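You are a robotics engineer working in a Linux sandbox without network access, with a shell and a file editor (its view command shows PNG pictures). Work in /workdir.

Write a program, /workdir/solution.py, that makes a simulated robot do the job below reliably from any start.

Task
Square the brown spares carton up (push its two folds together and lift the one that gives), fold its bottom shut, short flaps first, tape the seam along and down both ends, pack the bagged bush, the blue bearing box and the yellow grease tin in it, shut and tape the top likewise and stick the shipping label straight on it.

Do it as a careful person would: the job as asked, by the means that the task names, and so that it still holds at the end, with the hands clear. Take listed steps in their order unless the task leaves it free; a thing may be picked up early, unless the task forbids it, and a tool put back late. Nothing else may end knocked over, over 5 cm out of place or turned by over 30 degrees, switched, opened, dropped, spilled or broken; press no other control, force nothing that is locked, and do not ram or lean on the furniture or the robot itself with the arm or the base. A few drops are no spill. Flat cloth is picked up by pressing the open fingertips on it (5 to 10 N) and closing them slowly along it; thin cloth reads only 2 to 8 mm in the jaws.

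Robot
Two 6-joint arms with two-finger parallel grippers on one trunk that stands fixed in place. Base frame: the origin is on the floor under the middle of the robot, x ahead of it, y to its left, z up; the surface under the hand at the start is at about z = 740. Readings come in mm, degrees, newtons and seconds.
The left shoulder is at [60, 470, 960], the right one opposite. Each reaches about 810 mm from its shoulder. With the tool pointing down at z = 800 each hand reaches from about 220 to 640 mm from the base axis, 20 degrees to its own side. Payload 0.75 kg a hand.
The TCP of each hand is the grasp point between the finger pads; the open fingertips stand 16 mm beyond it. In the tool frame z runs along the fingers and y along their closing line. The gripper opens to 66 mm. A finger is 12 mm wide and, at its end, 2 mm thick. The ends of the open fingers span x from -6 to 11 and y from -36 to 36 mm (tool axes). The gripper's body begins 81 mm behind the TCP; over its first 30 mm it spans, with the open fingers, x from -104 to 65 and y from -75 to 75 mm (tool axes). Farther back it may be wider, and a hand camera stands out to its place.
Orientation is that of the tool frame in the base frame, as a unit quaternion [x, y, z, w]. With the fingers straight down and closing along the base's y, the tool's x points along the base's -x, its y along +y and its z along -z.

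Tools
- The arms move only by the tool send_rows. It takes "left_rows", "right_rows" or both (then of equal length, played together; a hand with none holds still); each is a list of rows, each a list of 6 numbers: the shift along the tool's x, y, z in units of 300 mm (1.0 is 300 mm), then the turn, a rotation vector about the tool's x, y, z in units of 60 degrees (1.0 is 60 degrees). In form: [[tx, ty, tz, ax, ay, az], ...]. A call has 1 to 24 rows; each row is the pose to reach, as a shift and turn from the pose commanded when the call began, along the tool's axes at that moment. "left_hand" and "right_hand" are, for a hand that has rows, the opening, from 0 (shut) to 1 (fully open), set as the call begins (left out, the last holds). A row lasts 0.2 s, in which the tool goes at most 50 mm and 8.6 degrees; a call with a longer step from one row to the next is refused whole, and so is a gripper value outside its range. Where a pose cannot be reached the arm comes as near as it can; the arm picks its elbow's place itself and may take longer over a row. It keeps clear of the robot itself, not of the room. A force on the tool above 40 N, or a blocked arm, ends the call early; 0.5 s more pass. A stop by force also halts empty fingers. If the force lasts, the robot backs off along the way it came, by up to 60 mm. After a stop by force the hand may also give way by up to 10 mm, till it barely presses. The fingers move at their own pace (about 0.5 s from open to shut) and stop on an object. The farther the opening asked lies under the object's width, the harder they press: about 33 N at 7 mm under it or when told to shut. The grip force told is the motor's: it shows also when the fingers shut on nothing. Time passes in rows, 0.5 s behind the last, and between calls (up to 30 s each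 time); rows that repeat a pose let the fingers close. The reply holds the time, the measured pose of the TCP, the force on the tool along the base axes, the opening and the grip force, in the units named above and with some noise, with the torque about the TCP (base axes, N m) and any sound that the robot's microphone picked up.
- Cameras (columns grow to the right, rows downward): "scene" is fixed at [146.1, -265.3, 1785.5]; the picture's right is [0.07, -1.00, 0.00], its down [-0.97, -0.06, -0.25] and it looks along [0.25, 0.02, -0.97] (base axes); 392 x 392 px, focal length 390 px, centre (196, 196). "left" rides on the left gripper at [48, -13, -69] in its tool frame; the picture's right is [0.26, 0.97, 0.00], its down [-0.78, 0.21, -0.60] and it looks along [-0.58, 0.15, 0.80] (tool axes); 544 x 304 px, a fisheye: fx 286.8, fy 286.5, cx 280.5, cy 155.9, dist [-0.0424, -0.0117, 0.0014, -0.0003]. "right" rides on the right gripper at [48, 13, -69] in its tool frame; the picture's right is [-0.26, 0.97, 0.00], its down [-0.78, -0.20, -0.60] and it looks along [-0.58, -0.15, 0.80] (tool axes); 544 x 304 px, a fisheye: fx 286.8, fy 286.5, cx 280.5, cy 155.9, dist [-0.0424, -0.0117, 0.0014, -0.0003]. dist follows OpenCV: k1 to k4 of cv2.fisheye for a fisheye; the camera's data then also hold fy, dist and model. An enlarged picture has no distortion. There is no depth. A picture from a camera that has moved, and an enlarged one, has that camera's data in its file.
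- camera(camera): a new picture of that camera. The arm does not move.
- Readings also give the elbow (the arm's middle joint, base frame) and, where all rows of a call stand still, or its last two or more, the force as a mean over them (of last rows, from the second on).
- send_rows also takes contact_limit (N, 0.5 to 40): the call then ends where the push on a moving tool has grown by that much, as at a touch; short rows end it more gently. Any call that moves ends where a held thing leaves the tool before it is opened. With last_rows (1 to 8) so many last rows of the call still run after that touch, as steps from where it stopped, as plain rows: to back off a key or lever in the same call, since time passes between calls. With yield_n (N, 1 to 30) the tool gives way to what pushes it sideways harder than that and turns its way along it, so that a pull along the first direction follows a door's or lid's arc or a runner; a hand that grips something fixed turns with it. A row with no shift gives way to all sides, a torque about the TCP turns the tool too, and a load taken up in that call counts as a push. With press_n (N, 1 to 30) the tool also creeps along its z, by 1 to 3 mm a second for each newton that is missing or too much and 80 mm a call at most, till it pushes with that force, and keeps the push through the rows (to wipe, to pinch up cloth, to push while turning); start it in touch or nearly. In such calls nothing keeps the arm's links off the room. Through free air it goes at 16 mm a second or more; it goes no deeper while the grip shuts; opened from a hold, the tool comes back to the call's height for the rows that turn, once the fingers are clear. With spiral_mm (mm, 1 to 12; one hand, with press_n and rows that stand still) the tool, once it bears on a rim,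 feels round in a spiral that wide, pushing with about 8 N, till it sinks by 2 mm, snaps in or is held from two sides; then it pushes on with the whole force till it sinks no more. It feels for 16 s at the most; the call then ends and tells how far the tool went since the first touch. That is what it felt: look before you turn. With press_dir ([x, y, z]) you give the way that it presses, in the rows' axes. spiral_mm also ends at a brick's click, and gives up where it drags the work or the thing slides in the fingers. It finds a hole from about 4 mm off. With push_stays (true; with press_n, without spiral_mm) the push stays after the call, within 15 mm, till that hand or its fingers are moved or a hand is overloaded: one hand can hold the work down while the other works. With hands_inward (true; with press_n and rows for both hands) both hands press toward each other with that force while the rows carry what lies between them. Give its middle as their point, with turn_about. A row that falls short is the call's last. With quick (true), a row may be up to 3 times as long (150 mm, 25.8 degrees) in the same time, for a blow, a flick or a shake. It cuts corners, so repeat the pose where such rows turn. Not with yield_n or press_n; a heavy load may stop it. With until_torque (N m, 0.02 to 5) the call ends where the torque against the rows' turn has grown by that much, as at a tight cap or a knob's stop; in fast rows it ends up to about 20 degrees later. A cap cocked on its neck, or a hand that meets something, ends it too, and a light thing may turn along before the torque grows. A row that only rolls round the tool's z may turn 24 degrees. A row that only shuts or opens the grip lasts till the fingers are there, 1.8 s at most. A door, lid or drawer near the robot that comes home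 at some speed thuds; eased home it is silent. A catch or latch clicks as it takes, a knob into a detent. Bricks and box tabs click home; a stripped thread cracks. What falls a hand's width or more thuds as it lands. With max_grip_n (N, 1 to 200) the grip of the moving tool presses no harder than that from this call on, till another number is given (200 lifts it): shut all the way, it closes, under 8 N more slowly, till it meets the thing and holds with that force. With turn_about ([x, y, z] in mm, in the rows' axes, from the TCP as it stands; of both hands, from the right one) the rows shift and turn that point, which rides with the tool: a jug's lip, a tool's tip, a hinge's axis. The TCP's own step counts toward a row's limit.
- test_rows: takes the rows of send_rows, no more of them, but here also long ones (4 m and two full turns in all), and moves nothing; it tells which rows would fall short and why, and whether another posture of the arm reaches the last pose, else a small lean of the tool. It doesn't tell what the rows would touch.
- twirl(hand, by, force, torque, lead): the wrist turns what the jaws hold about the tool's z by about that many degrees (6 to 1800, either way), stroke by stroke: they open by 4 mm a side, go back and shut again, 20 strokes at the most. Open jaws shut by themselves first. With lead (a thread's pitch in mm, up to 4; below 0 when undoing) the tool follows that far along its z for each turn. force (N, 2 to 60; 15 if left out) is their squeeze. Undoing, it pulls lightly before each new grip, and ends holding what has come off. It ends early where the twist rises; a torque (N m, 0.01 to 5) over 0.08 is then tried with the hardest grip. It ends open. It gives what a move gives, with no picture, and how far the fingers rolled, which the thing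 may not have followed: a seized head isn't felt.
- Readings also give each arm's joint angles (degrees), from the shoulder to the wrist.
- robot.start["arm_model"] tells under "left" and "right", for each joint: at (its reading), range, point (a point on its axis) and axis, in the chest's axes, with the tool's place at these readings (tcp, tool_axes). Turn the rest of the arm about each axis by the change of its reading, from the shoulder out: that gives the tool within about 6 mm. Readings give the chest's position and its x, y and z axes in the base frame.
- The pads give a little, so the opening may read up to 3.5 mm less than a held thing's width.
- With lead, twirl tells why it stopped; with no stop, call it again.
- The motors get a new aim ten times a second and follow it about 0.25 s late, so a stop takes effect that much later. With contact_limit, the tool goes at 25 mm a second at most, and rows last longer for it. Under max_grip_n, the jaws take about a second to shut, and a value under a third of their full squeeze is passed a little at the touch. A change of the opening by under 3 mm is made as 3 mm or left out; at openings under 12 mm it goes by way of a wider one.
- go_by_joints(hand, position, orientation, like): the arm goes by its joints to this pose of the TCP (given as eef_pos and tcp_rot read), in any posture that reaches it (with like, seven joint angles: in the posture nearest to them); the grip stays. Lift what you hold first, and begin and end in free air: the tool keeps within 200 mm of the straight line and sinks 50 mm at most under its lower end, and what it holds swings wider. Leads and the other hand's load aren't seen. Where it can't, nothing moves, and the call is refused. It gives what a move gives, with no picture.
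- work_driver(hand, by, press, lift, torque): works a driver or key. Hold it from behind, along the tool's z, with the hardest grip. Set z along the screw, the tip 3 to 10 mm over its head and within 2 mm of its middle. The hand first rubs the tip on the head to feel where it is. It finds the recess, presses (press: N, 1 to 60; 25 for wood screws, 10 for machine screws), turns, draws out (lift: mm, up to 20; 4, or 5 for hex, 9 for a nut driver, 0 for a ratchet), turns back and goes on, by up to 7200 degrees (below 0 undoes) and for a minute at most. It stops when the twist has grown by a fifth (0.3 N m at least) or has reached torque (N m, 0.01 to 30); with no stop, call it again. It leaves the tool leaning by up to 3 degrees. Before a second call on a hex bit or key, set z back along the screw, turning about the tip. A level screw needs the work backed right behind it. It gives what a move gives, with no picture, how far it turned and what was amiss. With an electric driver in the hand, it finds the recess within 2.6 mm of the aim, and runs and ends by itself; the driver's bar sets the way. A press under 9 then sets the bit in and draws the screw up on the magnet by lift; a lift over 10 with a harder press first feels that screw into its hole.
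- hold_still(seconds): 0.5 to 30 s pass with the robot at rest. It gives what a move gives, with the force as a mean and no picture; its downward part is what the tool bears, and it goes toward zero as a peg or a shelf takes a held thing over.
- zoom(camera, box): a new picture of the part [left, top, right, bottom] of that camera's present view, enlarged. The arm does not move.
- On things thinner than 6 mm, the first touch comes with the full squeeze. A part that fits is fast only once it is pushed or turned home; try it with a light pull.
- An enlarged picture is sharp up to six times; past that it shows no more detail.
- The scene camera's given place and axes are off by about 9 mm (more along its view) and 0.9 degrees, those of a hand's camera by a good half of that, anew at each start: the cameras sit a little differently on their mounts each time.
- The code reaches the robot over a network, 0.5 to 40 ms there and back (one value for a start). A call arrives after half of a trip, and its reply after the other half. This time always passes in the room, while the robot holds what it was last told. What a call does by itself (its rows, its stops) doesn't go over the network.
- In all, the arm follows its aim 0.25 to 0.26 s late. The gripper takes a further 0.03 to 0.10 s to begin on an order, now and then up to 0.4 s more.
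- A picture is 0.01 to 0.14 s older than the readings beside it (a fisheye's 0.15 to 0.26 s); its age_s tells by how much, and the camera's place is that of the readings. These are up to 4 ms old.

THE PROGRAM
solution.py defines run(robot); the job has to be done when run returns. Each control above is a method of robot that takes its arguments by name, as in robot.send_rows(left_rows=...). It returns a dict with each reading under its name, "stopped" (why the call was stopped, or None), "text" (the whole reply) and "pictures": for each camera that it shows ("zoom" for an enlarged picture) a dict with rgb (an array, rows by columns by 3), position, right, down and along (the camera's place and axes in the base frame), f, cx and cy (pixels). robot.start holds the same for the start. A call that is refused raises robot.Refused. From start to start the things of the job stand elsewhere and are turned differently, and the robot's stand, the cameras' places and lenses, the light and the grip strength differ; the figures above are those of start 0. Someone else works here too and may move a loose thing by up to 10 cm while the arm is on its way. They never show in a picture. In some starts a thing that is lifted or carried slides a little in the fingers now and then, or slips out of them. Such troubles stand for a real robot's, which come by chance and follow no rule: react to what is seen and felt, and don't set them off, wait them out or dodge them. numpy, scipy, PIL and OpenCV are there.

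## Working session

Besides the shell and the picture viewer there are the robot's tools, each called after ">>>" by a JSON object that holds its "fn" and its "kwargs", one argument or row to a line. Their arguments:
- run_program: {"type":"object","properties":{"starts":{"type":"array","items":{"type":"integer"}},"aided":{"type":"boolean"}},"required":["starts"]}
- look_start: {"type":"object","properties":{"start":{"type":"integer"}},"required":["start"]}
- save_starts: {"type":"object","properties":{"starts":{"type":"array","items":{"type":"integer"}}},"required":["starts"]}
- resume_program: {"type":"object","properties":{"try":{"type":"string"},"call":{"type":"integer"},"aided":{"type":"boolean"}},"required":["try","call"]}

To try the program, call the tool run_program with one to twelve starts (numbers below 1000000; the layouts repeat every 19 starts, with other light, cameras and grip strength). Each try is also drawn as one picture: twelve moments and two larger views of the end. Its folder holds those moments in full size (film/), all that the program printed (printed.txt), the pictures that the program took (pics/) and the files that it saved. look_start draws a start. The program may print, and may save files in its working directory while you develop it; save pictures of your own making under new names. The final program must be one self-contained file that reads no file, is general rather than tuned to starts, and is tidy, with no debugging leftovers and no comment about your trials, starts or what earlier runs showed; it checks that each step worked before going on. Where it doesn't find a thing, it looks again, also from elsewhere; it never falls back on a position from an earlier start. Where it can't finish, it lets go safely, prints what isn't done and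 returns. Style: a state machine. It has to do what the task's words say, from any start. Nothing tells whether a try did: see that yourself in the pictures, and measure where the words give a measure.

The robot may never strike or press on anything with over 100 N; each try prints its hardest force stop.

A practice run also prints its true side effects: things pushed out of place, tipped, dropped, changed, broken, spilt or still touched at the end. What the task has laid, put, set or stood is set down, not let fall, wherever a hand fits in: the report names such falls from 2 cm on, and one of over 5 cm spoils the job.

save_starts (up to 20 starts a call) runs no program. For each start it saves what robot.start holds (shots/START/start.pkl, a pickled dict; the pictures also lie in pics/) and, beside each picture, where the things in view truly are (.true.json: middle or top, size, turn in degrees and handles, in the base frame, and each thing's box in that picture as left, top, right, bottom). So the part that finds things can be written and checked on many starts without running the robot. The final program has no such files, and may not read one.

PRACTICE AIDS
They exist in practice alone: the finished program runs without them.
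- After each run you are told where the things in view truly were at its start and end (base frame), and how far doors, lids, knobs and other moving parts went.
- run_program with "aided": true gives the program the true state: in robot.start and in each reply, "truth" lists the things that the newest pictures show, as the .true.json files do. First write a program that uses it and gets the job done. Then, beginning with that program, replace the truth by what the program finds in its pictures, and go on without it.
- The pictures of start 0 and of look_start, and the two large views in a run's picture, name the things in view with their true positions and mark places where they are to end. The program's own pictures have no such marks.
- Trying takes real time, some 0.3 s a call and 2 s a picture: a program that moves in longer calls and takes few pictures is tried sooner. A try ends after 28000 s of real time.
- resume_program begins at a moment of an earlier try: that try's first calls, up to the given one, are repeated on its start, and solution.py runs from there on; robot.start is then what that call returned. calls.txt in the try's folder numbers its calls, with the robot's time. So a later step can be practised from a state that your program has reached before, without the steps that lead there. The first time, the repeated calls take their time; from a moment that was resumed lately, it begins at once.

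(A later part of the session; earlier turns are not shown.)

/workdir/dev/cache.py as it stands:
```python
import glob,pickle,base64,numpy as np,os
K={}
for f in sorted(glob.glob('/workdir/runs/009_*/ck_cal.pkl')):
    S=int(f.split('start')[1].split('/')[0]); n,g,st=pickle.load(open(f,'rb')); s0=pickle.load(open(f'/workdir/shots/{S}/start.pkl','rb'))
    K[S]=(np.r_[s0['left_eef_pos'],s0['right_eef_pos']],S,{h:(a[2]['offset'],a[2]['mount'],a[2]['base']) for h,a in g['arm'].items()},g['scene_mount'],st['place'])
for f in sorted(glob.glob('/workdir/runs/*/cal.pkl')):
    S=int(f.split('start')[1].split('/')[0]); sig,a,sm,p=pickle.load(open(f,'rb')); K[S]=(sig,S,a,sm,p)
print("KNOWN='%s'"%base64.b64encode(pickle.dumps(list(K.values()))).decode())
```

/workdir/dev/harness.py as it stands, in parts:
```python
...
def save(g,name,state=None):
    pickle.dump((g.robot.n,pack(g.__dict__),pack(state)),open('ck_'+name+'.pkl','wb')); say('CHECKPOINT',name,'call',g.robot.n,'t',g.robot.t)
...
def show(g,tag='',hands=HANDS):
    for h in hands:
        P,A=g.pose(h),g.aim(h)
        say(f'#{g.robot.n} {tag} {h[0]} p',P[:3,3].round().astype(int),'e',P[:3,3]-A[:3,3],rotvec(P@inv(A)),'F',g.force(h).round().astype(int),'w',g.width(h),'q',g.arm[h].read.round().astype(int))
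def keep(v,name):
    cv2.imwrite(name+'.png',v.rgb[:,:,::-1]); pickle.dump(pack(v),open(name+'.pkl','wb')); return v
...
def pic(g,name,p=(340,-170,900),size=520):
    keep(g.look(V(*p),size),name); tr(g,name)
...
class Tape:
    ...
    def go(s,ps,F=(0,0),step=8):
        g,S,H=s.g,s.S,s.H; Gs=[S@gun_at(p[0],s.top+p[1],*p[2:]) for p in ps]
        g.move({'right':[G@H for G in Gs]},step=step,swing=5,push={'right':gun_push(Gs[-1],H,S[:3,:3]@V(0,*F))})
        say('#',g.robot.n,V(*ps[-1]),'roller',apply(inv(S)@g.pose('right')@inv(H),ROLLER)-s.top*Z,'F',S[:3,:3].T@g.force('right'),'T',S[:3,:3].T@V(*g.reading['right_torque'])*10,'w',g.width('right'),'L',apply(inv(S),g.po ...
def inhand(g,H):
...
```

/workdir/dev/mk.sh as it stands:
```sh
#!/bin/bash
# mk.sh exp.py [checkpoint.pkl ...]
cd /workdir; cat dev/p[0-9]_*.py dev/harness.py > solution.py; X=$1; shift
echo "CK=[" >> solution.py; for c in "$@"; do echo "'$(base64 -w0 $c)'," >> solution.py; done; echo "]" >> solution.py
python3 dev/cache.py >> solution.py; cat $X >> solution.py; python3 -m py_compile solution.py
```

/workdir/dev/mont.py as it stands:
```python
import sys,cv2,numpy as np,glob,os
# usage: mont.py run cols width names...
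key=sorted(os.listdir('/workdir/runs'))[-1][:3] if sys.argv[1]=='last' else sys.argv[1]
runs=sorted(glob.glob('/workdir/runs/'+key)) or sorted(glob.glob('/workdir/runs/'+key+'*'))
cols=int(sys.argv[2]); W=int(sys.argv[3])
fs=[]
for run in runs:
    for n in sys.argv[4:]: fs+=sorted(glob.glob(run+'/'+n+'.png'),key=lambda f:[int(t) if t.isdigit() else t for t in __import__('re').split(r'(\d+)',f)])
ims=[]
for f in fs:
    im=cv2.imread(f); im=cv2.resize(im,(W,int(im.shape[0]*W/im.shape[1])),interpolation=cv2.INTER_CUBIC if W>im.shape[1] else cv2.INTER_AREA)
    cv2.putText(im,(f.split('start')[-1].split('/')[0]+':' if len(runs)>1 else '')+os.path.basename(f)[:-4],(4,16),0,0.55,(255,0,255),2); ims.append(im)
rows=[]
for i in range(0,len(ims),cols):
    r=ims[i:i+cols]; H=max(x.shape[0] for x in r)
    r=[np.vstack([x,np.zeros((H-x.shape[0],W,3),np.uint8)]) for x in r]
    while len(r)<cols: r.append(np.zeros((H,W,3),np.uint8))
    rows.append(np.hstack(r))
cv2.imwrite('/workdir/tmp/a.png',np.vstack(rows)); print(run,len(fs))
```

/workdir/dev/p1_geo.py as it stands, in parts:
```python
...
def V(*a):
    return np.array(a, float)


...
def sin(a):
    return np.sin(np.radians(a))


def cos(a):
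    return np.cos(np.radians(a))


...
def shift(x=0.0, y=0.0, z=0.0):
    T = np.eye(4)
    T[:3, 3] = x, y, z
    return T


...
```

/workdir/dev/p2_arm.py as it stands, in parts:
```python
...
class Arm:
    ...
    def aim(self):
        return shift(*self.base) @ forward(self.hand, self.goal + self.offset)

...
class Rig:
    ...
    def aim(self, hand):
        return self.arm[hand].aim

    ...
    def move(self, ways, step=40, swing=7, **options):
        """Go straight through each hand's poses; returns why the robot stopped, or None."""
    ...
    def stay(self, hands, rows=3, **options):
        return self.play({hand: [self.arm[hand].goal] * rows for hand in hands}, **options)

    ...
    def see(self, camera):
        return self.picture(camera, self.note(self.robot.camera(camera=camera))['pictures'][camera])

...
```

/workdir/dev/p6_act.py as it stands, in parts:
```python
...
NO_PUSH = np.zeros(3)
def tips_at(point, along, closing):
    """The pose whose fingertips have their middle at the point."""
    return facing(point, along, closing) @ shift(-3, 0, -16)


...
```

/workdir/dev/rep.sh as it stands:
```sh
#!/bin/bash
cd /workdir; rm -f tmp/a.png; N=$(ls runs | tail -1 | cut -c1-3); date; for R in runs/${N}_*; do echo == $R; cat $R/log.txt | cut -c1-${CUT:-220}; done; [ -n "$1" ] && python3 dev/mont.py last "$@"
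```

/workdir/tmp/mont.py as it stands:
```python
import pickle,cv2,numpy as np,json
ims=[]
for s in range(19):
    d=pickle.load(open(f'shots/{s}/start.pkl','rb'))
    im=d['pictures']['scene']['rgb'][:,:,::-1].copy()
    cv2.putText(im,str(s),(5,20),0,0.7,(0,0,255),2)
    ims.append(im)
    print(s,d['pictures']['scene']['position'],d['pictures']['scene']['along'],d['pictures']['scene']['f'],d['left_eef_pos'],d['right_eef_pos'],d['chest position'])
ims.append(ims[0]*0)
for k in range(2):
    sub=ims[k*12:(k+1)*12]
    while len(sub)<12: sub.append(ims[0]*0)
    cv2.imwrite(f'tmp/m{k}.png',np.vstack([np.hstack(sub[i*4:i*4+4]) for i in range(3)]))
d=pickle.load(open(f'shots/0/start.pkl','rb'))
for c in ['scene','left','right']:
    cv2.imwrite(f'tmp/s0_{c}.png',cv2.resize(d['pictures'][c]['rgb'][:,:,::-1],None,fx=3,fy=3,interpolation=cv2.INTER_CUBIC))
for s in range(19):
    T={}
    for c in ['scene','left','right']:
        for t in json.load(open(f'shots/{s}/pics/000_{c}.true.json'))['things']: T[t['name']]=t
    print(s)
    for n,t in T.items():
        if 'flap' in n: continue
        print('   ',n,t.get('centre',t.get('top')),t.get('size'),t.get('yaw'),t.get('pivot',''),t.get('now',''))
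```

```bash
cd /workdir && cat runs/041_start13/log.txt | cut -c1-230 | tail -30; ls runs/041_start13 runs/041_start13/film | head -60; python3 dev/mont.py 041_start13 2 700 'cl.png' 'cs.png'
```

```text
resumed 0.4
GUN [98, 999] [-35.  -9. 139.  47.  32.  98.] [ 10. -17. 110.  24.  35. -36.]
#89 at r p [ 369 -590  759] e [ 0.6 -1.2  0.8] [-0.2  0.  -0.6] F [-6  1 15] w 47.9 q [-35  23 144 116  26  21]
   INHAND scene mid [ 4.7 -2.4 -2.4] handle [ 4.5 -3.2 -0.4] roller~ [ 5.  -1.2 -5.3] w 21.8 28.0 q [-35.  15. 144. 102.  24.  37.]
   INHAND scene mid [ 4.1 -3.7 -0.6] handle [ 3.8 -3.9  2.8] roller~ [ 4.4 -3.5 -5.6] w 21.8 28.1 q [ -5.  -3.  86.  -1.  96. 166.]
   INHAND scene mid [ 1.2  4.2 -2.3] handle [1.6 3.8 0.3] roller~ [ 0.7  4.8 -6.1] w 21.8 28.2 q [ -5.  -2.  86.  -1.  96. -36.]
   INHAND scene mid [ 3.3  4.7 -4.5] handle [ 3.7  4.5 -0.8] roller~ [  2.8   5.  -10. ] w 21.8 27.8 q [ 10. -17. 109.  24.  35. -36.]
   INHAND scene mid [ 3.3  4.7 -4.5] handle [ 3.7  4.5 -0.8] roller~ [  2.8   5.  -10. ] w 21.8 27.8 q [ 10. -17. 109.  24.  35. -36.]
   TRUTH as carton@[ 279 -219  876] y-59.0 t90 bbf=90 btf=0 bw=92 fbf=90 ftf=1 lbf=90 ltf=-0 lw=88 rbf=90 red tape gun@[ 478 -371 1105] y-38.0 t92
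CHECKPOINT gun call 102 t 145.2
# 103 [-160.  -55.    5.] roller [   3.8 -163.9  -53.2] F [ 0.1 -0.1 -2.6] T [1.  0.2 0.5] w 21.8 L [  2.  97. 206.] [-0. -0. 12.]
# 104 [-137.  -55.    5.] roller [   1.9 -139.3  -51.3] F [ 2.9 -0.1 -3.5] T [1.5 0.1 0.2] w 21.8 L [  2.  97. 206.] [-0.  0. 11.]
# 105 [-135.7  -55.     5. ] roller [   2.6 -132.6  -50.3] F [ 3.3 -1.2 -4.1] T [-1.8 -0.9 -0.5] w 21.8 L [  2.  97. 206.] [ 0.  1. 12.]
# 106 [-135.7   -3.     5. ] roller [   1.2 -129.7    0. ] F [ 0.7 -0.9 -4.7] T [ 0.5 -1.3  0.1] w 21.8 L [  2.  97. 206.] [ 0. -0. 12.]
# 107 [-123.7   12.     8. ] roller [   1.  -120.2   14.5] F [ 0.2 -1.  -5.9] T [ 1.2 -1.1  0.3] w 21.8 L [  2.  97. 206.] [ 1. -0. 12.]
   INHAND scene mid [ 2.7  5.  -4.1] handle [ 3.1  4.4 -2.1] roller~ [ 2.1  5.8 -7. ] w 21.8 28.4 q [ 27. -20. 115.  -3.  29.  -5.]
   TRUTH bs carton@[ 279 -219  876] y-59.0 t90 bbf=90 btf=0 bw=92 fbf=90 ftf=1 lbf=90 ltf=-0 lw=88 rbf=90 red tape gun@[ 440 -309 1091] y-45.0 t92
# 111 [-110.   12.   10.] roller [  -0.6 -111.3   14. ] F [ 2.8 -0.  -2.9] T [ 1.6 -0.5  0.1] w 21.8 L [  2.  97. 206.] [ 0.  0. 12.]
# 112 [10. 12. 15.] roller [-0.5  3.2  9.8] F [-0.9 -2.7  1.4] T [-0.6  0.6  0.7] w 21.8 L [  2.  98. 205.] [-1. -0. 12.]
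   INHAND scene mid [ 2.9  4.6 -5.1] handle [ 2.5  4.4 -2.5] roller~ [ 3.4  4.9 -8.9] w 21.8 28.3 q [ 62. -12. 108. -50.  46.  45.]
   TRUTH cs carton@[ 279 -219  876] y-59.0 t90 bbf=90 btf=0 bw=92 fbf=90 ftf=1 lbf=90 ltf=-0 lw=88 rbf=90 red tape gun@[ 365 -182 1090] y-54.0 t91
CHECKPOINT mid call 115 t 158.6
runs/041_start13:
al.pkl
al.png
as.pkl
as.png
bl.pkl
bl.png
bs.pkl
bs.png
calls.txt
ck_gun.pkl
ck_mid.pkl
cl.pkl
cl.png
cs.pkl
cs.png
film
film.png
log.txt
pics
printed.txt
solution.py

runs/041_start13/film:
00_103s.png
01_109s.png
02_109s.png
03_116s.png
04_124s.png
05_134s.png
06_134s.png
07_142s.png
08_150s.png
09_159s.png
10_159s.png
11_159s.pngTraceback (most recent call last):
  File "/workdir/dev/mont.py", line 19, in <module>
    cv2.imwrite('/workdir/tmp/a.png',np.vstack(rows)); print(run,len(fs))
                                     ~~~~~~~~~^^^^^^
    return _nx.concatenate(arrs, 0, dtype=dtype, casting=casting)
           ~~~~~~~~~~~~~~~^^^^^^^^^^^^^^^^^^^^^^^^^^^^^^^^^^^^^^^
ValueError: need at least one array to concatenate
```

View /workdir/tmp/a.png

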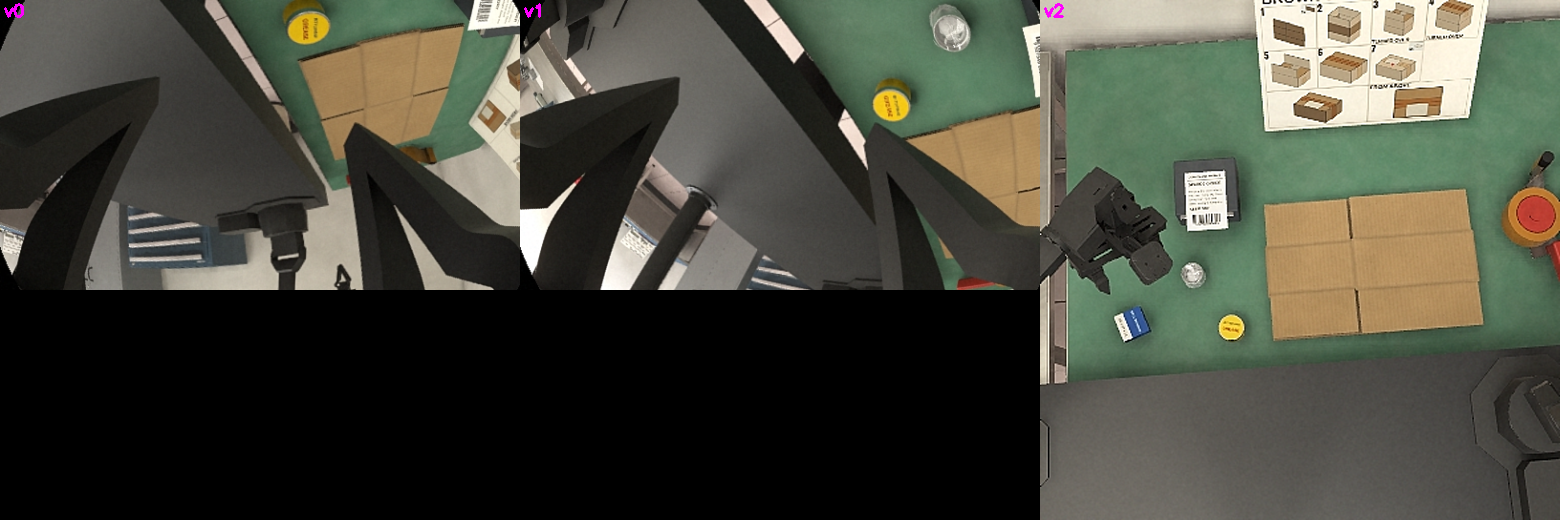

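```bash
cd /workdir && cat dev/mont.py; python3 dev/mont.py last 2 760 'cl' 'cs' 'bl' 'bs' || python3 dev/mont.py last 2 760 'c?.png' 'b?.png'
```

```text
import sys,cv2,numpy as np,glob,os
# usage: mont.py run cols width names...
key=sorted(os.listdir('/workdir/runs'))[-1][:3] if sys.argv[1]=='last' else sys.argv[1]
runs=sorted(glob.glob('/workdir/runs/'+key)) or sorted(glob.glob('/workdir/runs/'+key+'*'))
cols=int(sys.argv[2]); W=int(sys.argv[3])
fs=[]
for run in runs:
    for n in sys.argv[4:]: fs+=sorted(glob.glob(run+'/'+n+'.png'),key=lambda f:[int(t) if t.isdigit() else t for t in __import__('re').split(r'(\d+)',f)])
ims=[]
for f in fs:
    im=cv2.imread(f); im=cv2.resize(im,(W,int(im.shape[0]*W/im.shape[1])),interpolation=cv2.INTER_CUBIC if W>im.shape[1] else cv2.INTER_AREA)
    cv2.putText(im,(f.split('start')[-1].split('/')[0]+':' if len(runs)>1 else '')+os.path.basename(f)[:-4],(4,16),0,0.55,(255,0,255),2); ims.append(im)
rows=[]
for i in range(0,len(ims),cols):
    r=ims[i:i+cols]; H=max(x.shape[0] for x in r)
    r=[np.vstack([x,np.zeros((H-x.shape[0],W,3),np.uint8)]) for x in r]
    while len(r)<cols: r.append(np.zeros((H,W,3),np.uint8))
    rows.append(np.hstack(r))
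cv2.imwrite('/workdir/tmp/a.png',np.vstack(rows)); print(run,len(fs))
/workdir/runs/041_start13 4
```

View /workdir/tmp/a.png

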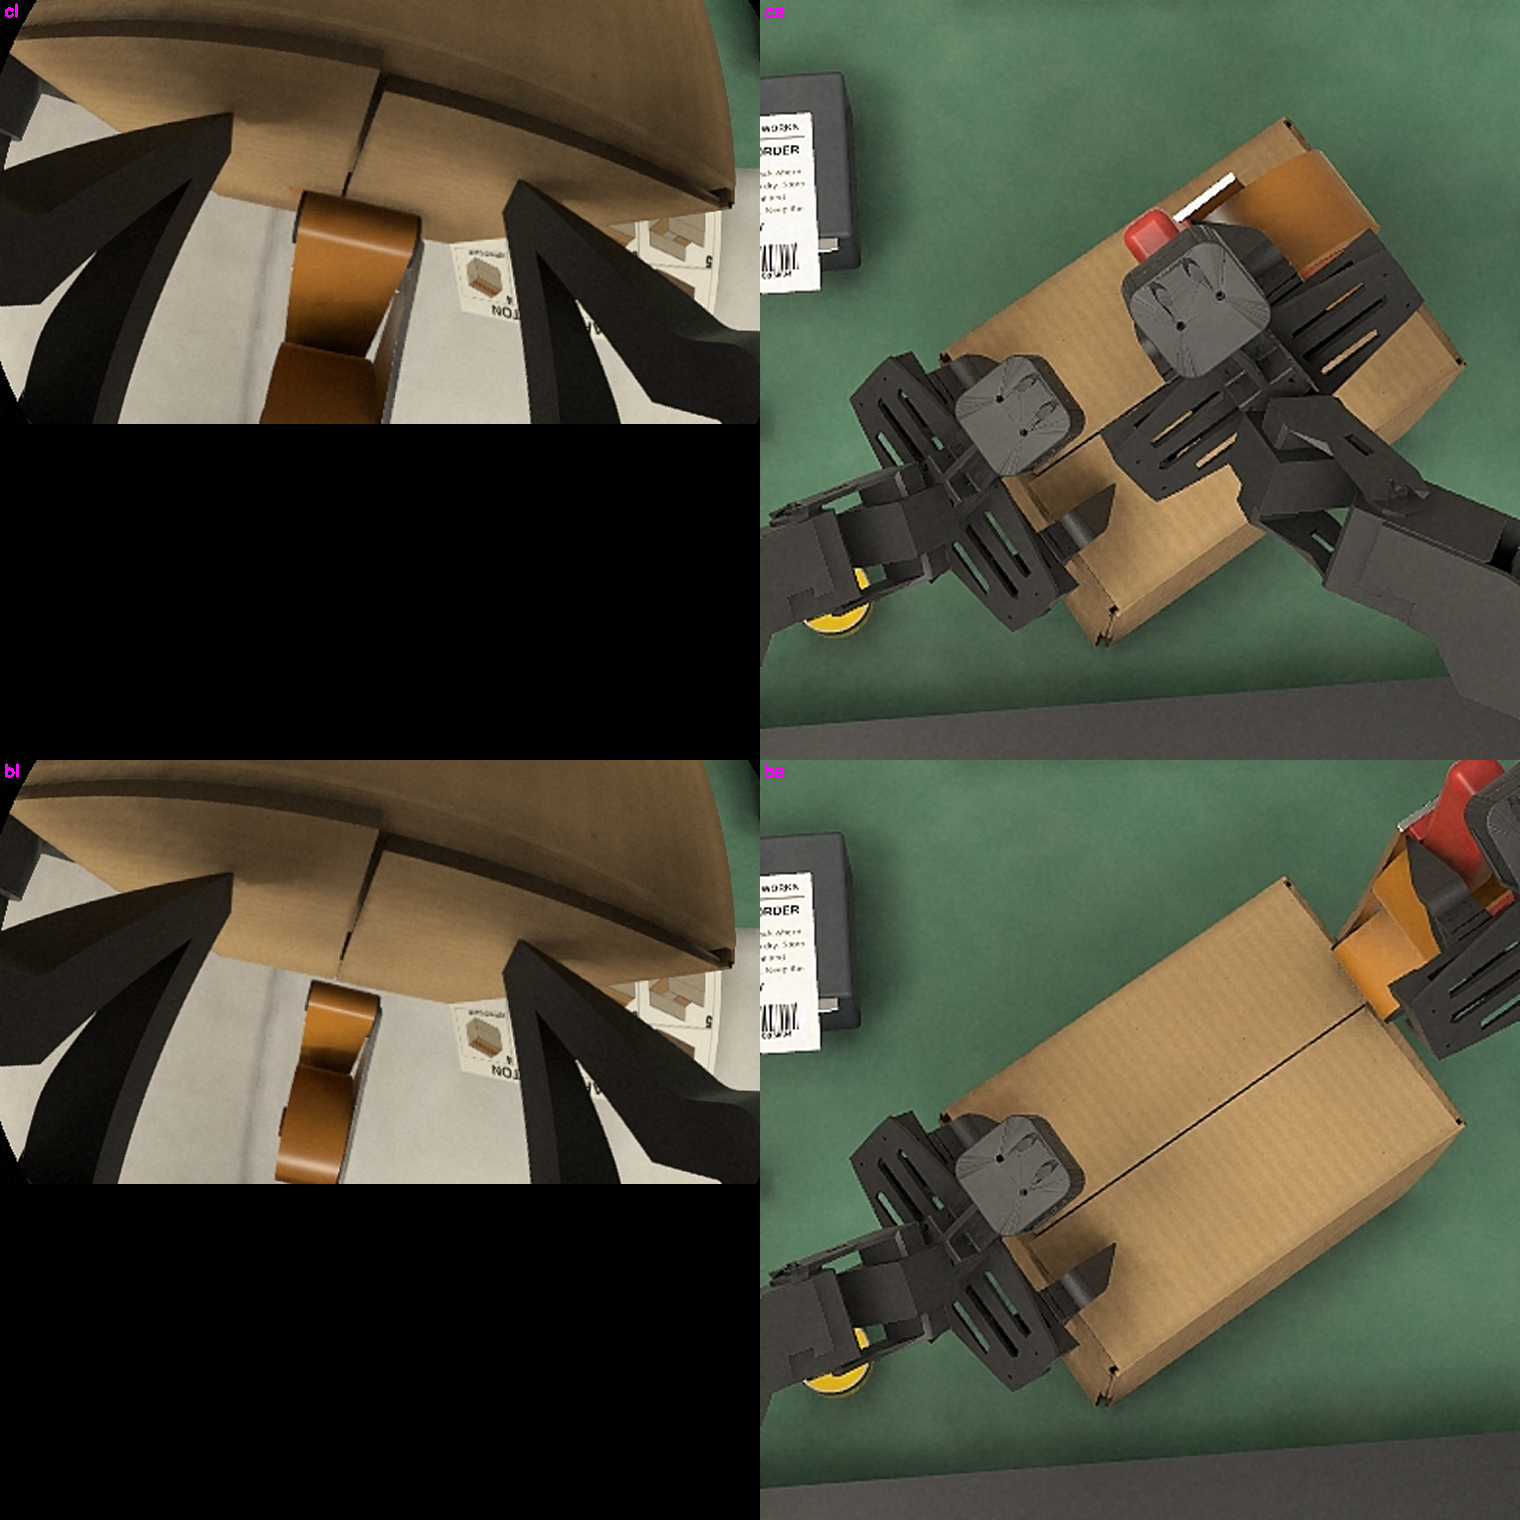

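```bash
cd /workdir && cat > dev/e16.py <<'EOF'
def corner(S,top,head,lean,z=0,x=58,y=85):
    d=V(sin(head),cos(head),0)
    return S@tips_at(V(x,y,top+3+z),-d*sin(lean)-Z*cos(lean),V(cos(head),-sin(head),0))
def main(g,st):
    S,G,H=st['S'],st['G'],st['H']; top=191.3; t=Tape(g,S,top,H)
    def both(n): keep(g.see('left'),n+'l'); inhand(g,H); pic(g,n+'s',(300,-80,930),420)
    g.move({'left':shift(*S[:3,:3]@V(0,10,25))@g.aim('left')},step=10,push={'left':NO_PUSH}); pic(g,'as',(340,-140,930),420)
    g.move({'left':[corner(S,top,40,58,30),corner(S,top,40,58,8)]},step=20,grip={'left':20})
    g.move({'left':corner(S,top,40,58)},step=5); g.stay(['left'],3,push={'left':-12*Z}); show(g,'corner',['left']); both('b')
    t.go([(60,12,25),(110,12,40)],(0,-6)); both('c')
    t.go([(124,12,45)],(0,-4))
    t.go([(123.7+12*sin(a),12*cos(a),45) for a in (30,60,90)],(-1.5,-1)); both('d')
    t.go([(135.7,-55,45)],(-2.5,0)); both('e'); save(g,'wall',dict(S=S,G=G,H=H))
    def about(L,L0=37):
        b=lambda L:V(-24*cos(L)+12*sin(L),24*sin(L)+12*cos(L))
        p=V(135.7,-55)+b(L0)-b(L); return (p[0],p[1],L)
    t.go([about(37)],(-2.5,0)); both('f')
    t.go([about(30),about(22)],(-3,0)); both('g')
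    t.go([about(15),about(8)],(-3,0)); both('h')
    p=about(8); t.go([(p[0]+25,p[1],8)],(0,0)); both('i')
EOF
dev/mk.sh dev/e16.py runs/041_start13/ck_mid.pkl && python3 dev/dry.py 13 0 v | tail -30
```

```text
  BIG STEP 2 left [ 70.  22.  85. -20.  22.  24.] [66. 22. 87.  1. 17. -1.]
  BIG STEP 2 left [66. 22. 87.  1. 17. -1.] [ 62.  22.  88.  27.  17. -32.]
  BIG STEP 2 left [ 62.  22.  88.  27.  17. -32.] [ 59.  24.  87.  46.  22. -56.]
resumed 0.0
#120 corner l p [359 -55 910] e [ -3.7   7.8 -35.6] [ 3.5  1.5 -0.3] F [0 0 0] w 20 q [ 49  36  82  67  42 -94]
   INHAND none 20
# 126 [110.  12.  40.] roller [ -0.  112.9   6.9] F [0. 0. 0.] T [0. 0. 0.] w 20 L [ 67. 103. 170.] [0. 0. 0.]
   INHAND none 20
# 132 [124.  12.  45.] roller [  1.3 125.2  10.9] F [0. 0. 0.] T [0. 0. 0.] w 20 L [ 67. 103. 170.] [0. 0. 0.]
# 133 [135.7   0.   45. ] roller [  4.  126.9   5.8] F [0. 0. 0.] T [0. 0. 0.] w 20 L [ 67. 103. 170.] [0. 0. 0.]
   INHAND none 20
# 139 [135.7 -55.   45. ] roller [  4.7 120.5 -48.3] F [0. 0. 0.] T [0. 0. 0.] w 20 L [ 67. 103. 170.] [0. 0. 0.]
   INHAND none 20
CHECKPOINT wall call 144 t 14.600000000000001
# 145 [135.7 -55.   37. ] roller [  5.3 120.3 -40.2] F [0. 0. 0.] T [0. 0. 0.] w 20 L [ 67. 103. 170.] [0. 0. 0.]
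   INHAND none 20
# 151 [141.5 -51.1  22. ] roller [  6.  122.8 -38.7] F [0. 0. 0.] T [0. 0. 0.] w 20 L [ 67. 103. 170.] [0. 0. 0.]
   INHAND none 20
# 157 [145.9 -46.2   8. ] roller [  6.  128.1 -36.5] F [0. 0. 0.] T [0. 0. 0.] w 20 L [ 67. 103. 170.] [0. 0. 0.]
   INHAND none 20
# 163 [170.9 -46.2   8. ] roller [  4.6 171.3 -41.9] F [0. 0. 0.] T [0. 0. 0.] w 20 L [ 67. 103. 170.] [0. 0. 0.]
   INHAND none 20
t 21 calls 53
```

```bash
cd /workdir && sed -i 's/step=20,grip={.left.:20})/step=20,swing=3,grip={"left":20})/' dev/e16.py && dev/mk.sh dev/e16.py runs/041_start13/ck_mid.pkl
```

```text
(no output)
```

>>> {"fn": "resume_program", "kwargs": {
  "try": "041_start13",
  "call": 115,
  "aided": true
}}

```text
start 13: the program ran to its end; ended at 182 s after 37 calls; force stops 0; side effects: spares carton back bottom is still touched; spares gun is still touched; picture: runs/042_start13/film.png
truly, at the start (base frame, mm): brown spares carton middle [370.0, -145.0, 742.0], turned -90.0 degrees; bagged bush middle [369.0, 117.0, 760.0], turned 138.0 degrees; brown spares carton inside top [325.0, -145.0, 828.0], turned -90.0 degrees; blue bearing box middle [284.0, 238.0, 751.0], turned -159.0 degrees; yellow grease tin middle [261.0, 49.0, 755.0], turned -103.0 degrees; shipping label middle [500.0, 80.0, 815.0], turned -90.0 degrees; label feeder middle [526.0, 80.0, 777.0], turned -90.0 degrees; brown spares carton left bottom flap middle [280.0, -110.0, 749.0], turned to 0.0 degrees (shut 90.0, open 0.0); brown spares carton left wall middle [370.0, -110.0, 749.0], turned to 2.0 degrees (shut 90.0, open 0.0); brown spares carton front bottom flap middle [276.0, -145.0, 742.0], turned to 0.0 degrees (shut 90.0, open 0.0); brown spares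 carton left top flap middle [460.0, -110.0, 749.0], turned to 0.0 degrees (shut 90.0, open 0.0); brown spares carton back bottom flap middle [276.0, -315.0, 752.0], turned to 0.0 degrees (shut 90.0, open 0.0); brown spares carton back wall middle [370.0, -315.0, 752.0], turned to 178.0 degrees (shut 90.0, open 0.0); brown spares carton front top flap middle [464.0, -145.0, 742.0], turned to 0.0 degrees (shut 90.0, open 0.0); brown spares carton back top flap middle [464.0, -315.0, 752.0], turned to 0.0 degrees (shut 90.0, open 0.0)
truly, at the end (base frame, mm): brown spares carton middle [279.0, -220.0, 876.0], turned -59.0 degrees; bagged bush middle [369.0, 117.0, 760.0], turned 138.0 degrees; brown spares carton inside top [353.0, -174.0, 921.0], turned -59.0 degrees; blue bearing box middle [284.0, 238.0, 751.0], turned -159.0 degrees; yellow grease tin middle [261.0, 49.0, 755.0], turned -103.0 degrees; shipping label middle [500.0, 80.0, 815.0], turned -90.0 degrees; red tape gun middle [289.0, -57.0, 1033.0], turned -54.0 degrees; brown spares carton left bottom flap middle [313.0, -111.0, 923.0], turned to 90.0 degrees (shut 90.0, open 0.0); brown spares carton back bottom flap middle [394.0, -157.0, 927.0], turned to 90.3 degrees (shut 90.0, open 0.0); brown spares carton left wall middle [292.0, -73.0, 876.0], turned to 87.7 degrees (shut 90.0, open 0.0); brown spares carton back wall middle [431.0, -135.0, 876.0], turned to 92.3 degrees (shut 90.0, open 0.0); brown spares carton front bottom flap middle [316.0, -197.0, 927.0], turned to 90.2 degrees (shut 90.0, open 0.0); brown spares carton left top flap middle [292.0, -73.0, 786.0], turned to -0.0 degrees (shut 90.0, open 0.0); brown spares carton right bottom flap middle [397.0, -244.0, 923.0], turned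 to 90.0 degrees (shut 90.0, open 0.0); brown spares carton back top flap middle [431.0, -135.0, 783.0], turned to 0.0 degrees (shut 90.0, open 0.0); brown spares carton right wall middle [419.0, -281.0, 876.0], turned to 87.7 degrees (shut 90.0, open 0.0)
truly, parts that move: brown spares carton left bottom flap turns from 90 (shut) to 0 (open) degrees: 0 at the start, 0 to 90 on the way, 90 at the end; brown spares carton left wall turns from 90 (shut) to 0 (open) degrees: 2 at the start, 2 to 87.8 on the way, 87.7 at the end; brown spares carton front bottom flap turns from 90 (shut) to 0 (open) degrees: 0 at the start, 0 to 90.3 on the way, 90.2 at the end; brown spares carton left top flap turns from 90 (shut) to 0 (open) degrees: 0 at the start, 0 to 0 on the way, -0 at the end; brown spares carton back bottom flap turns from 90 (shut) to 0 (open) degrees: 0 at the start, 0 to 90.3 on the way, 90.3 at the end; brown spares carton back wall turns from 90 (shut) to 0 (open) degrees: 178 at the start, 92.2 to 178 on the way, 92.3 at the end; brown spares carton front top flap turns from 90 (shut) to 0 (open) degrees: 0 at the start, 0 to 1.3 on the way, 1.3 at the end; brown spares carton back top flap turns from 90 (shut) to 0 (open) degrees: 0 at the start, 0 to 0 on the way, 0 at the end
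```

```bash
cd /workdir && dev/rep.sh 4 480 '?s'
```

```text
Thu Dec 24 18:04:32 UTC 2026
== runs/042_start13
resumed 0.2
   TRUTH as carton@[ 279 -219  876] y-59.0 t90 bbf=90 bw=92 fbf=90 ftf=1 lbf=90 ltf=-0 lw=88 rbf=90 rw=88 red tape gun@[ 365 -182 1090] y-54.0 t91
#120 corner l p [363 -62 944] e [ 0.4  0.6 -1.5] [ 0.4 -0.2  0.1] F [-1  0 13] w 19.6 q [ 49  34  80  67  42 -93]
   INHAND scene mid [ 2.6  4.8 -5.6] handle [ 1.6  5.1 -2.4] roller~ [  4.    4.3 -10.4] w 21.8 27.7 q [ 62. -12. 108. -50.  47.  46.]
   TRUTH bs carton@[ 279 -219  876] y-59.0 t90 bbf=90 btf=0 bw=92 fbf=90 ftf=1 lbf=90 ltf=-0 lw=88 rbf=90 red tape gun@[ 365 -181 1090] y-54.0 t91
# 124 [110.  12.  40.] roller [ -0.4 107.8   9.1] F [-3.  -2.7 -0.1] T [-1.6  0.6  0.7] w 21.8 L [ 66.  94. 204.] [-1.  1. 14.]
   INHAND scene mid [ 3.4  4.  -5.1] handle [ 3.7  3.8 -2.8] roller~ [ 3.   4.2 -8.5] w 21.8 28.3 q [ 87.  18.  79. -65.  77.  47.]
   TRUTH cs carton@[ 279 -219  876] y-59.0 t90 bbf=90 btf=0 bw=92 fbf=90 lbf=90 ltf=-0 lw=88 rbf=90 rw=88 red tape gun@[ 280  -40 1081] y-57.0 t91
# 128 [124.  12.  45.] roller [ -2.3 123.5   9.2] F [-2.  -3.3 -1.7] T [0.  0.6 0.2] w 21.8 L [ 66.  94. 205.] [-1.  2. 14.]
# 129 [135.7   0.   45. ] roller [  0.7 129.1   8. ] F [-2.  -0.8  0.5] T [-0.1  1.7 -0.9] w 21.8 L [ 66.  94. 204.] [-0.  2. 13.]
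   INHAND scene mid [ 3.2  4.5 -4.7] handle [ 3.   4.9 -3. ] roller~ [ 3.5  4.  -7.3] w 21.8 28.5 q [ 90.  27.  71. -68.  82.  43.]
   TRUTH ds carton@[ 279 -219  876] y-59.0 t90 bbf=90 btf=0 bw=92 fbf=90 lbf=90 ltf=-0 lw=88 rbf=90 rw=88 red tape gun@[ 260   -9 1074] y-57.0 t91
# 133 [135.7 -55.   45. ] roller [ -2.  137.9 -52.9] F [ 0.4  3.8 -2.9] T [ 6.1  0.5 -1.3] w 21.8 L [ 66.  94. 204.] [ 0.  2. 13.]
   INHAND scene mid [ 3.2  4.1 -4.6] handle [ 3.   4.7 -6. ] roller~ [ 3.5  3.1 -2.4] w 21.8 27.9 q [ 90.  29.  77. -69.  78.  54.]
   TRUTH es carton@[ 279 -220  876] y-59.0 t90 bbf=90 btf=0 bw=92 fbf=90 lbf=90 ltf=-0 lw=88 rbf=90 rw=88 red tape gun@[ 255   -7 1015] y-60.0 t90
CHECKPOINT wall call 136 t 175.7
# 137 [135.7 -55.   37. ] roller [ -2.8 138.2 -53.6] F [ 2.9  7.3 -3.5] T [ 5.2 -0.7 -1.7] w 22.1 L [ 67.  94. 204.] [ 0.  1. 14.]
   INHAND scene mid [ 3.3  2.9 -3.8] handle [ 2.3  5.5 -6.2] roller~ [ 4.7 -0.9 -0.3] w 22.1 28.0 q [ 89.  23.  84. -67.  73.  58.]
   TRUTH fs carton@[ 279 -220  876] y-59.0 t90 bbf=90 btf=0 bw=92 fbf=90 lbf=90 ltf=-0 lw=88 rbf=90 rw=88 red tape gun@[ 262  -22 1020] y-60.0 t90
# 141 [141.5 -51.1  22. ] roller [ -0.6 143.4 -46.8] F [ 2.2  6.4 -1.9] T [ 4.6 -0.7 -1.3] w 22.1 L [ 67.  94. 204.] [-1.  1. 14.]
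   INHAND scene mid [ 2.1  2.9 -4. ] handle [ 1.7  5.  -6.1] roller~ [ 2.8 -0.4 -0.8] w 22.1 27.7 q [ 84.  11.  94. -63.  62.  65.]
   TRUTH gs carton@[ 279 -220  876] y-59.0 t90 bbf=90 btf=0 bw=92 fbf=90 lbf=90 ltf=-0 lw=88 rbf=90 rw=88 red tape gun@[ 280  -49 1034] y-60.0 t90
# 145 [145.9 -46.2   8. ] roller [  2.4 148.6 -36.9] F [1.7 5.4 0.3] T [ 4.7  0.9 -1.1] w 22.1 L [ 67.  94. 204.] [-0.  0. 14.]
   INHAND scene mid [ 1.7  3.7 -4.3] handle [ 1.   5.7 -6.1] roller~ [ 2.7  0.8 -1.7] w 22.1 27.6 q [ 77.   1. 104. -59.  48.  71.]
   TRUTH hs carton@[ 279 -220  876] y-59.0 t90 bbf=90 btf=0 bw=92 fbf=90 lbf=90 ltf=-0 lw=88 rbf=90 rw=88 red tape gun@[ 299  -76 1041] y-59.0 t90
# 149 [170.9 -46.2   8. ] roller [  1.  170.4 -45. ] F [-1.5 -2.6 -5.3] T [ 1.2 -0.6  0.5] w 21.8 L [ 67.  94. 204.] [-1.  0. 14.]
   INHAND scene mid [ 1.5  4.  -5.1] handle [ 0.8  5.3 -4. ] roller~ [ 2.7  2.  -6.7] w 21.8 28.2 q [ 79.   5. 100. -58.  51.  72.]
   TRUTH is carton@[ 279 -220  876] y-59.0 t90 bbf=90 btf=0 bw=92 fbf=90 lbf=90 ltf=-0 lw=88 rbf=90 rw=88 red tape gun@[ 289  -57 1033] y-54.0 t91
/workdir/runs/042_start13 9
```

View /workdir/tmp/a.png

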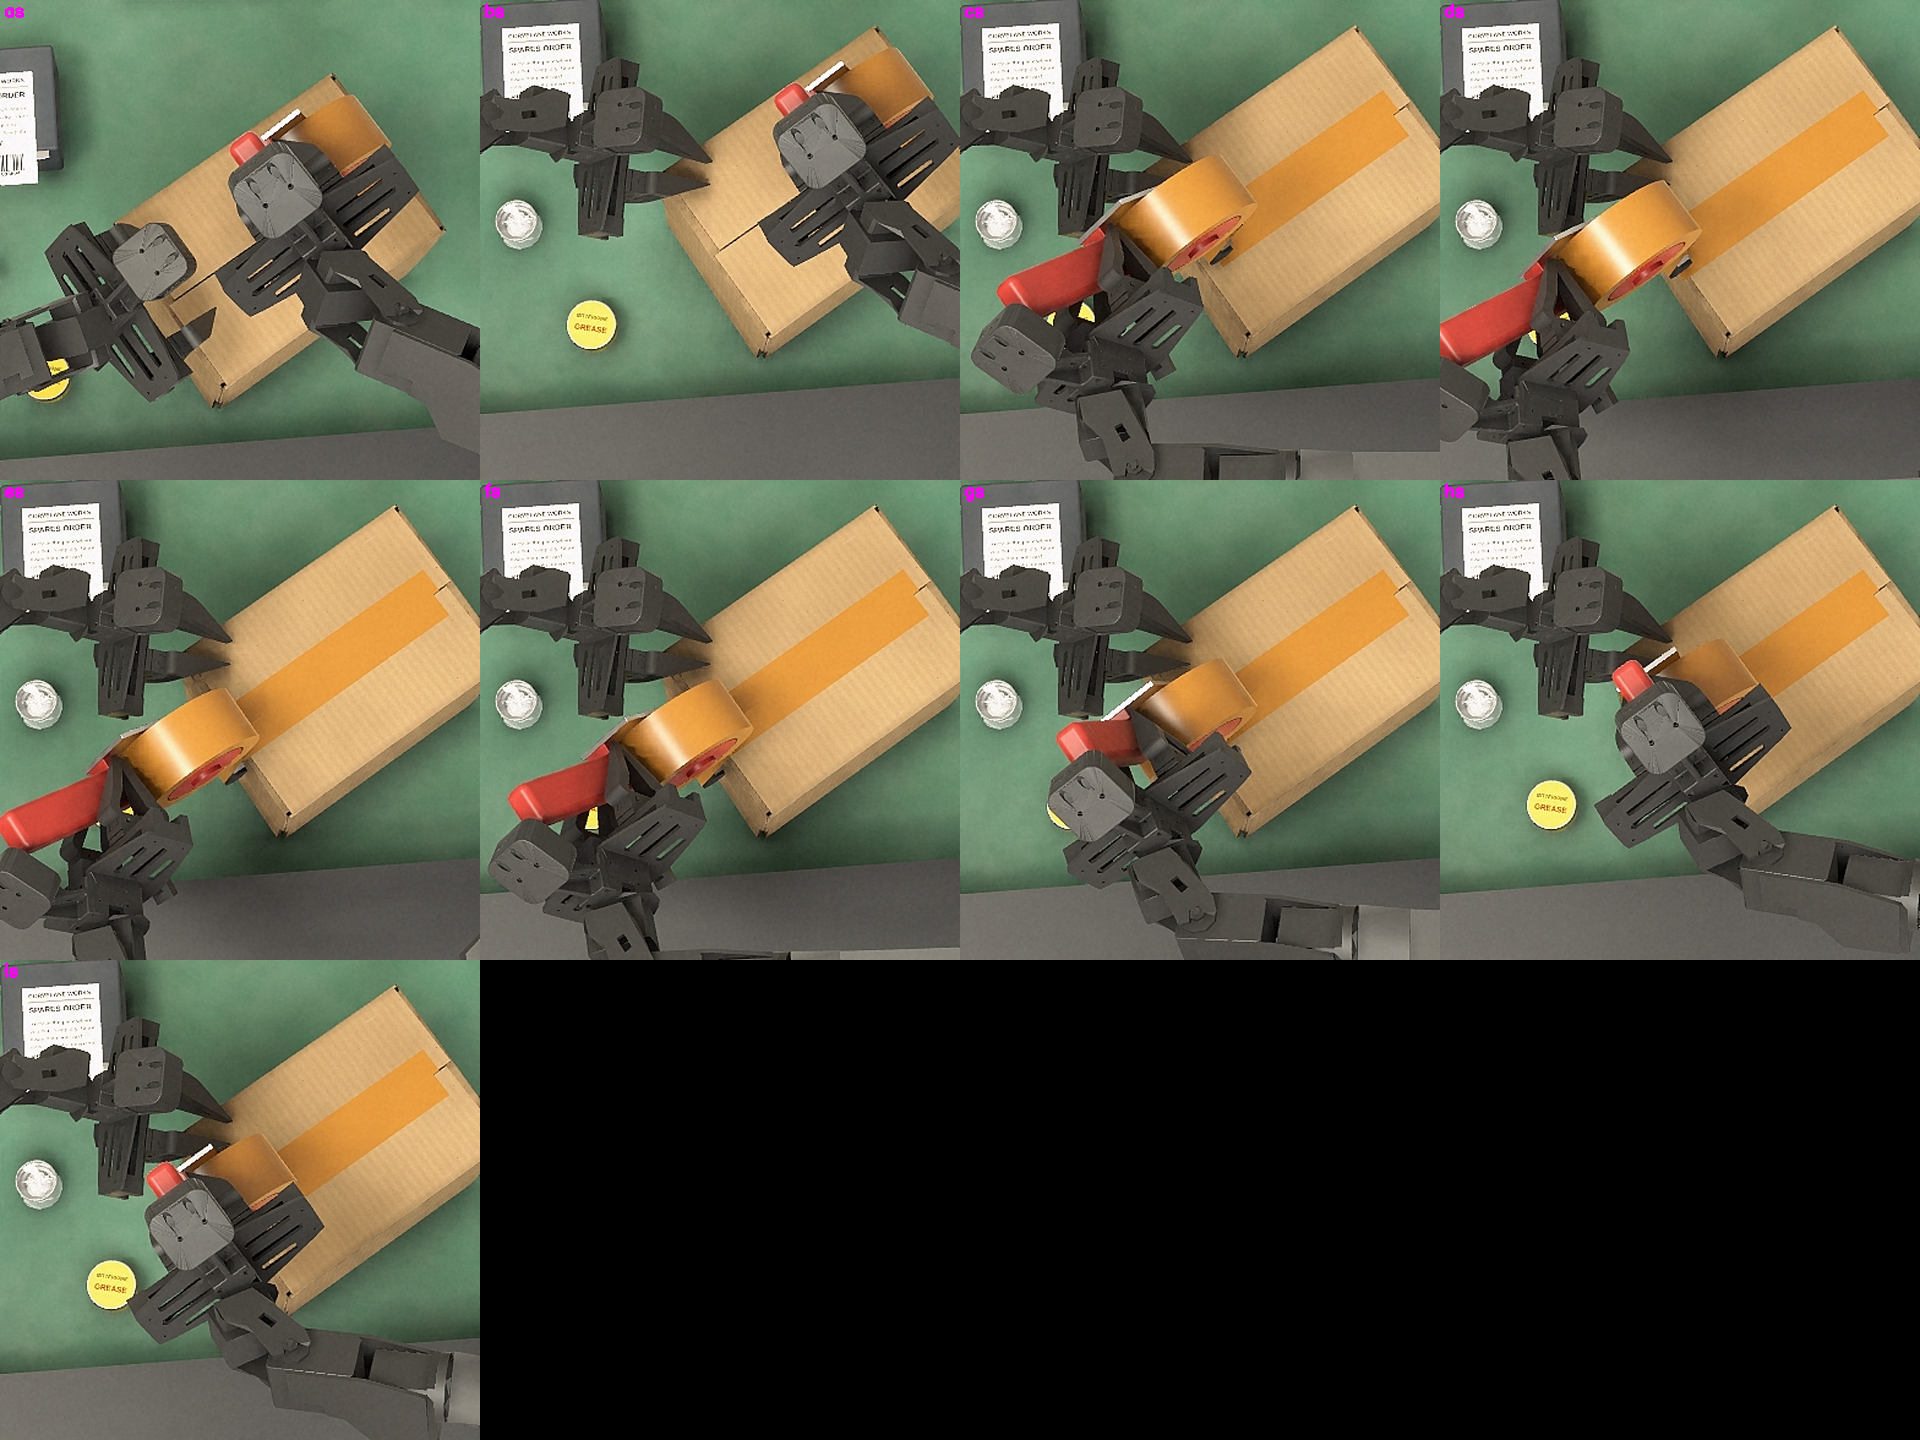

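```bash
cd /workdir && python3 dev/mont.py last 3 600 '[d-i]l'; python3 -c "
import cv2
a=cv2.imread('/workdir/runs/042_start13/film.png'); print(a.shape); H=a.shape[0]; b=a[int(H*0.55):]; c=cv2.imread('/workdir/tmp/a.png'); b=cv2.resize(b,(1800,int(b.shape[0]*1800/b.shape[1]))); cv2.imwrite('/workdir/tmp/a.png',cv2.vconcat([c,b]))"
```

```text
/workdir/runs/042_start13 6
(1000, 1280, 3)
```

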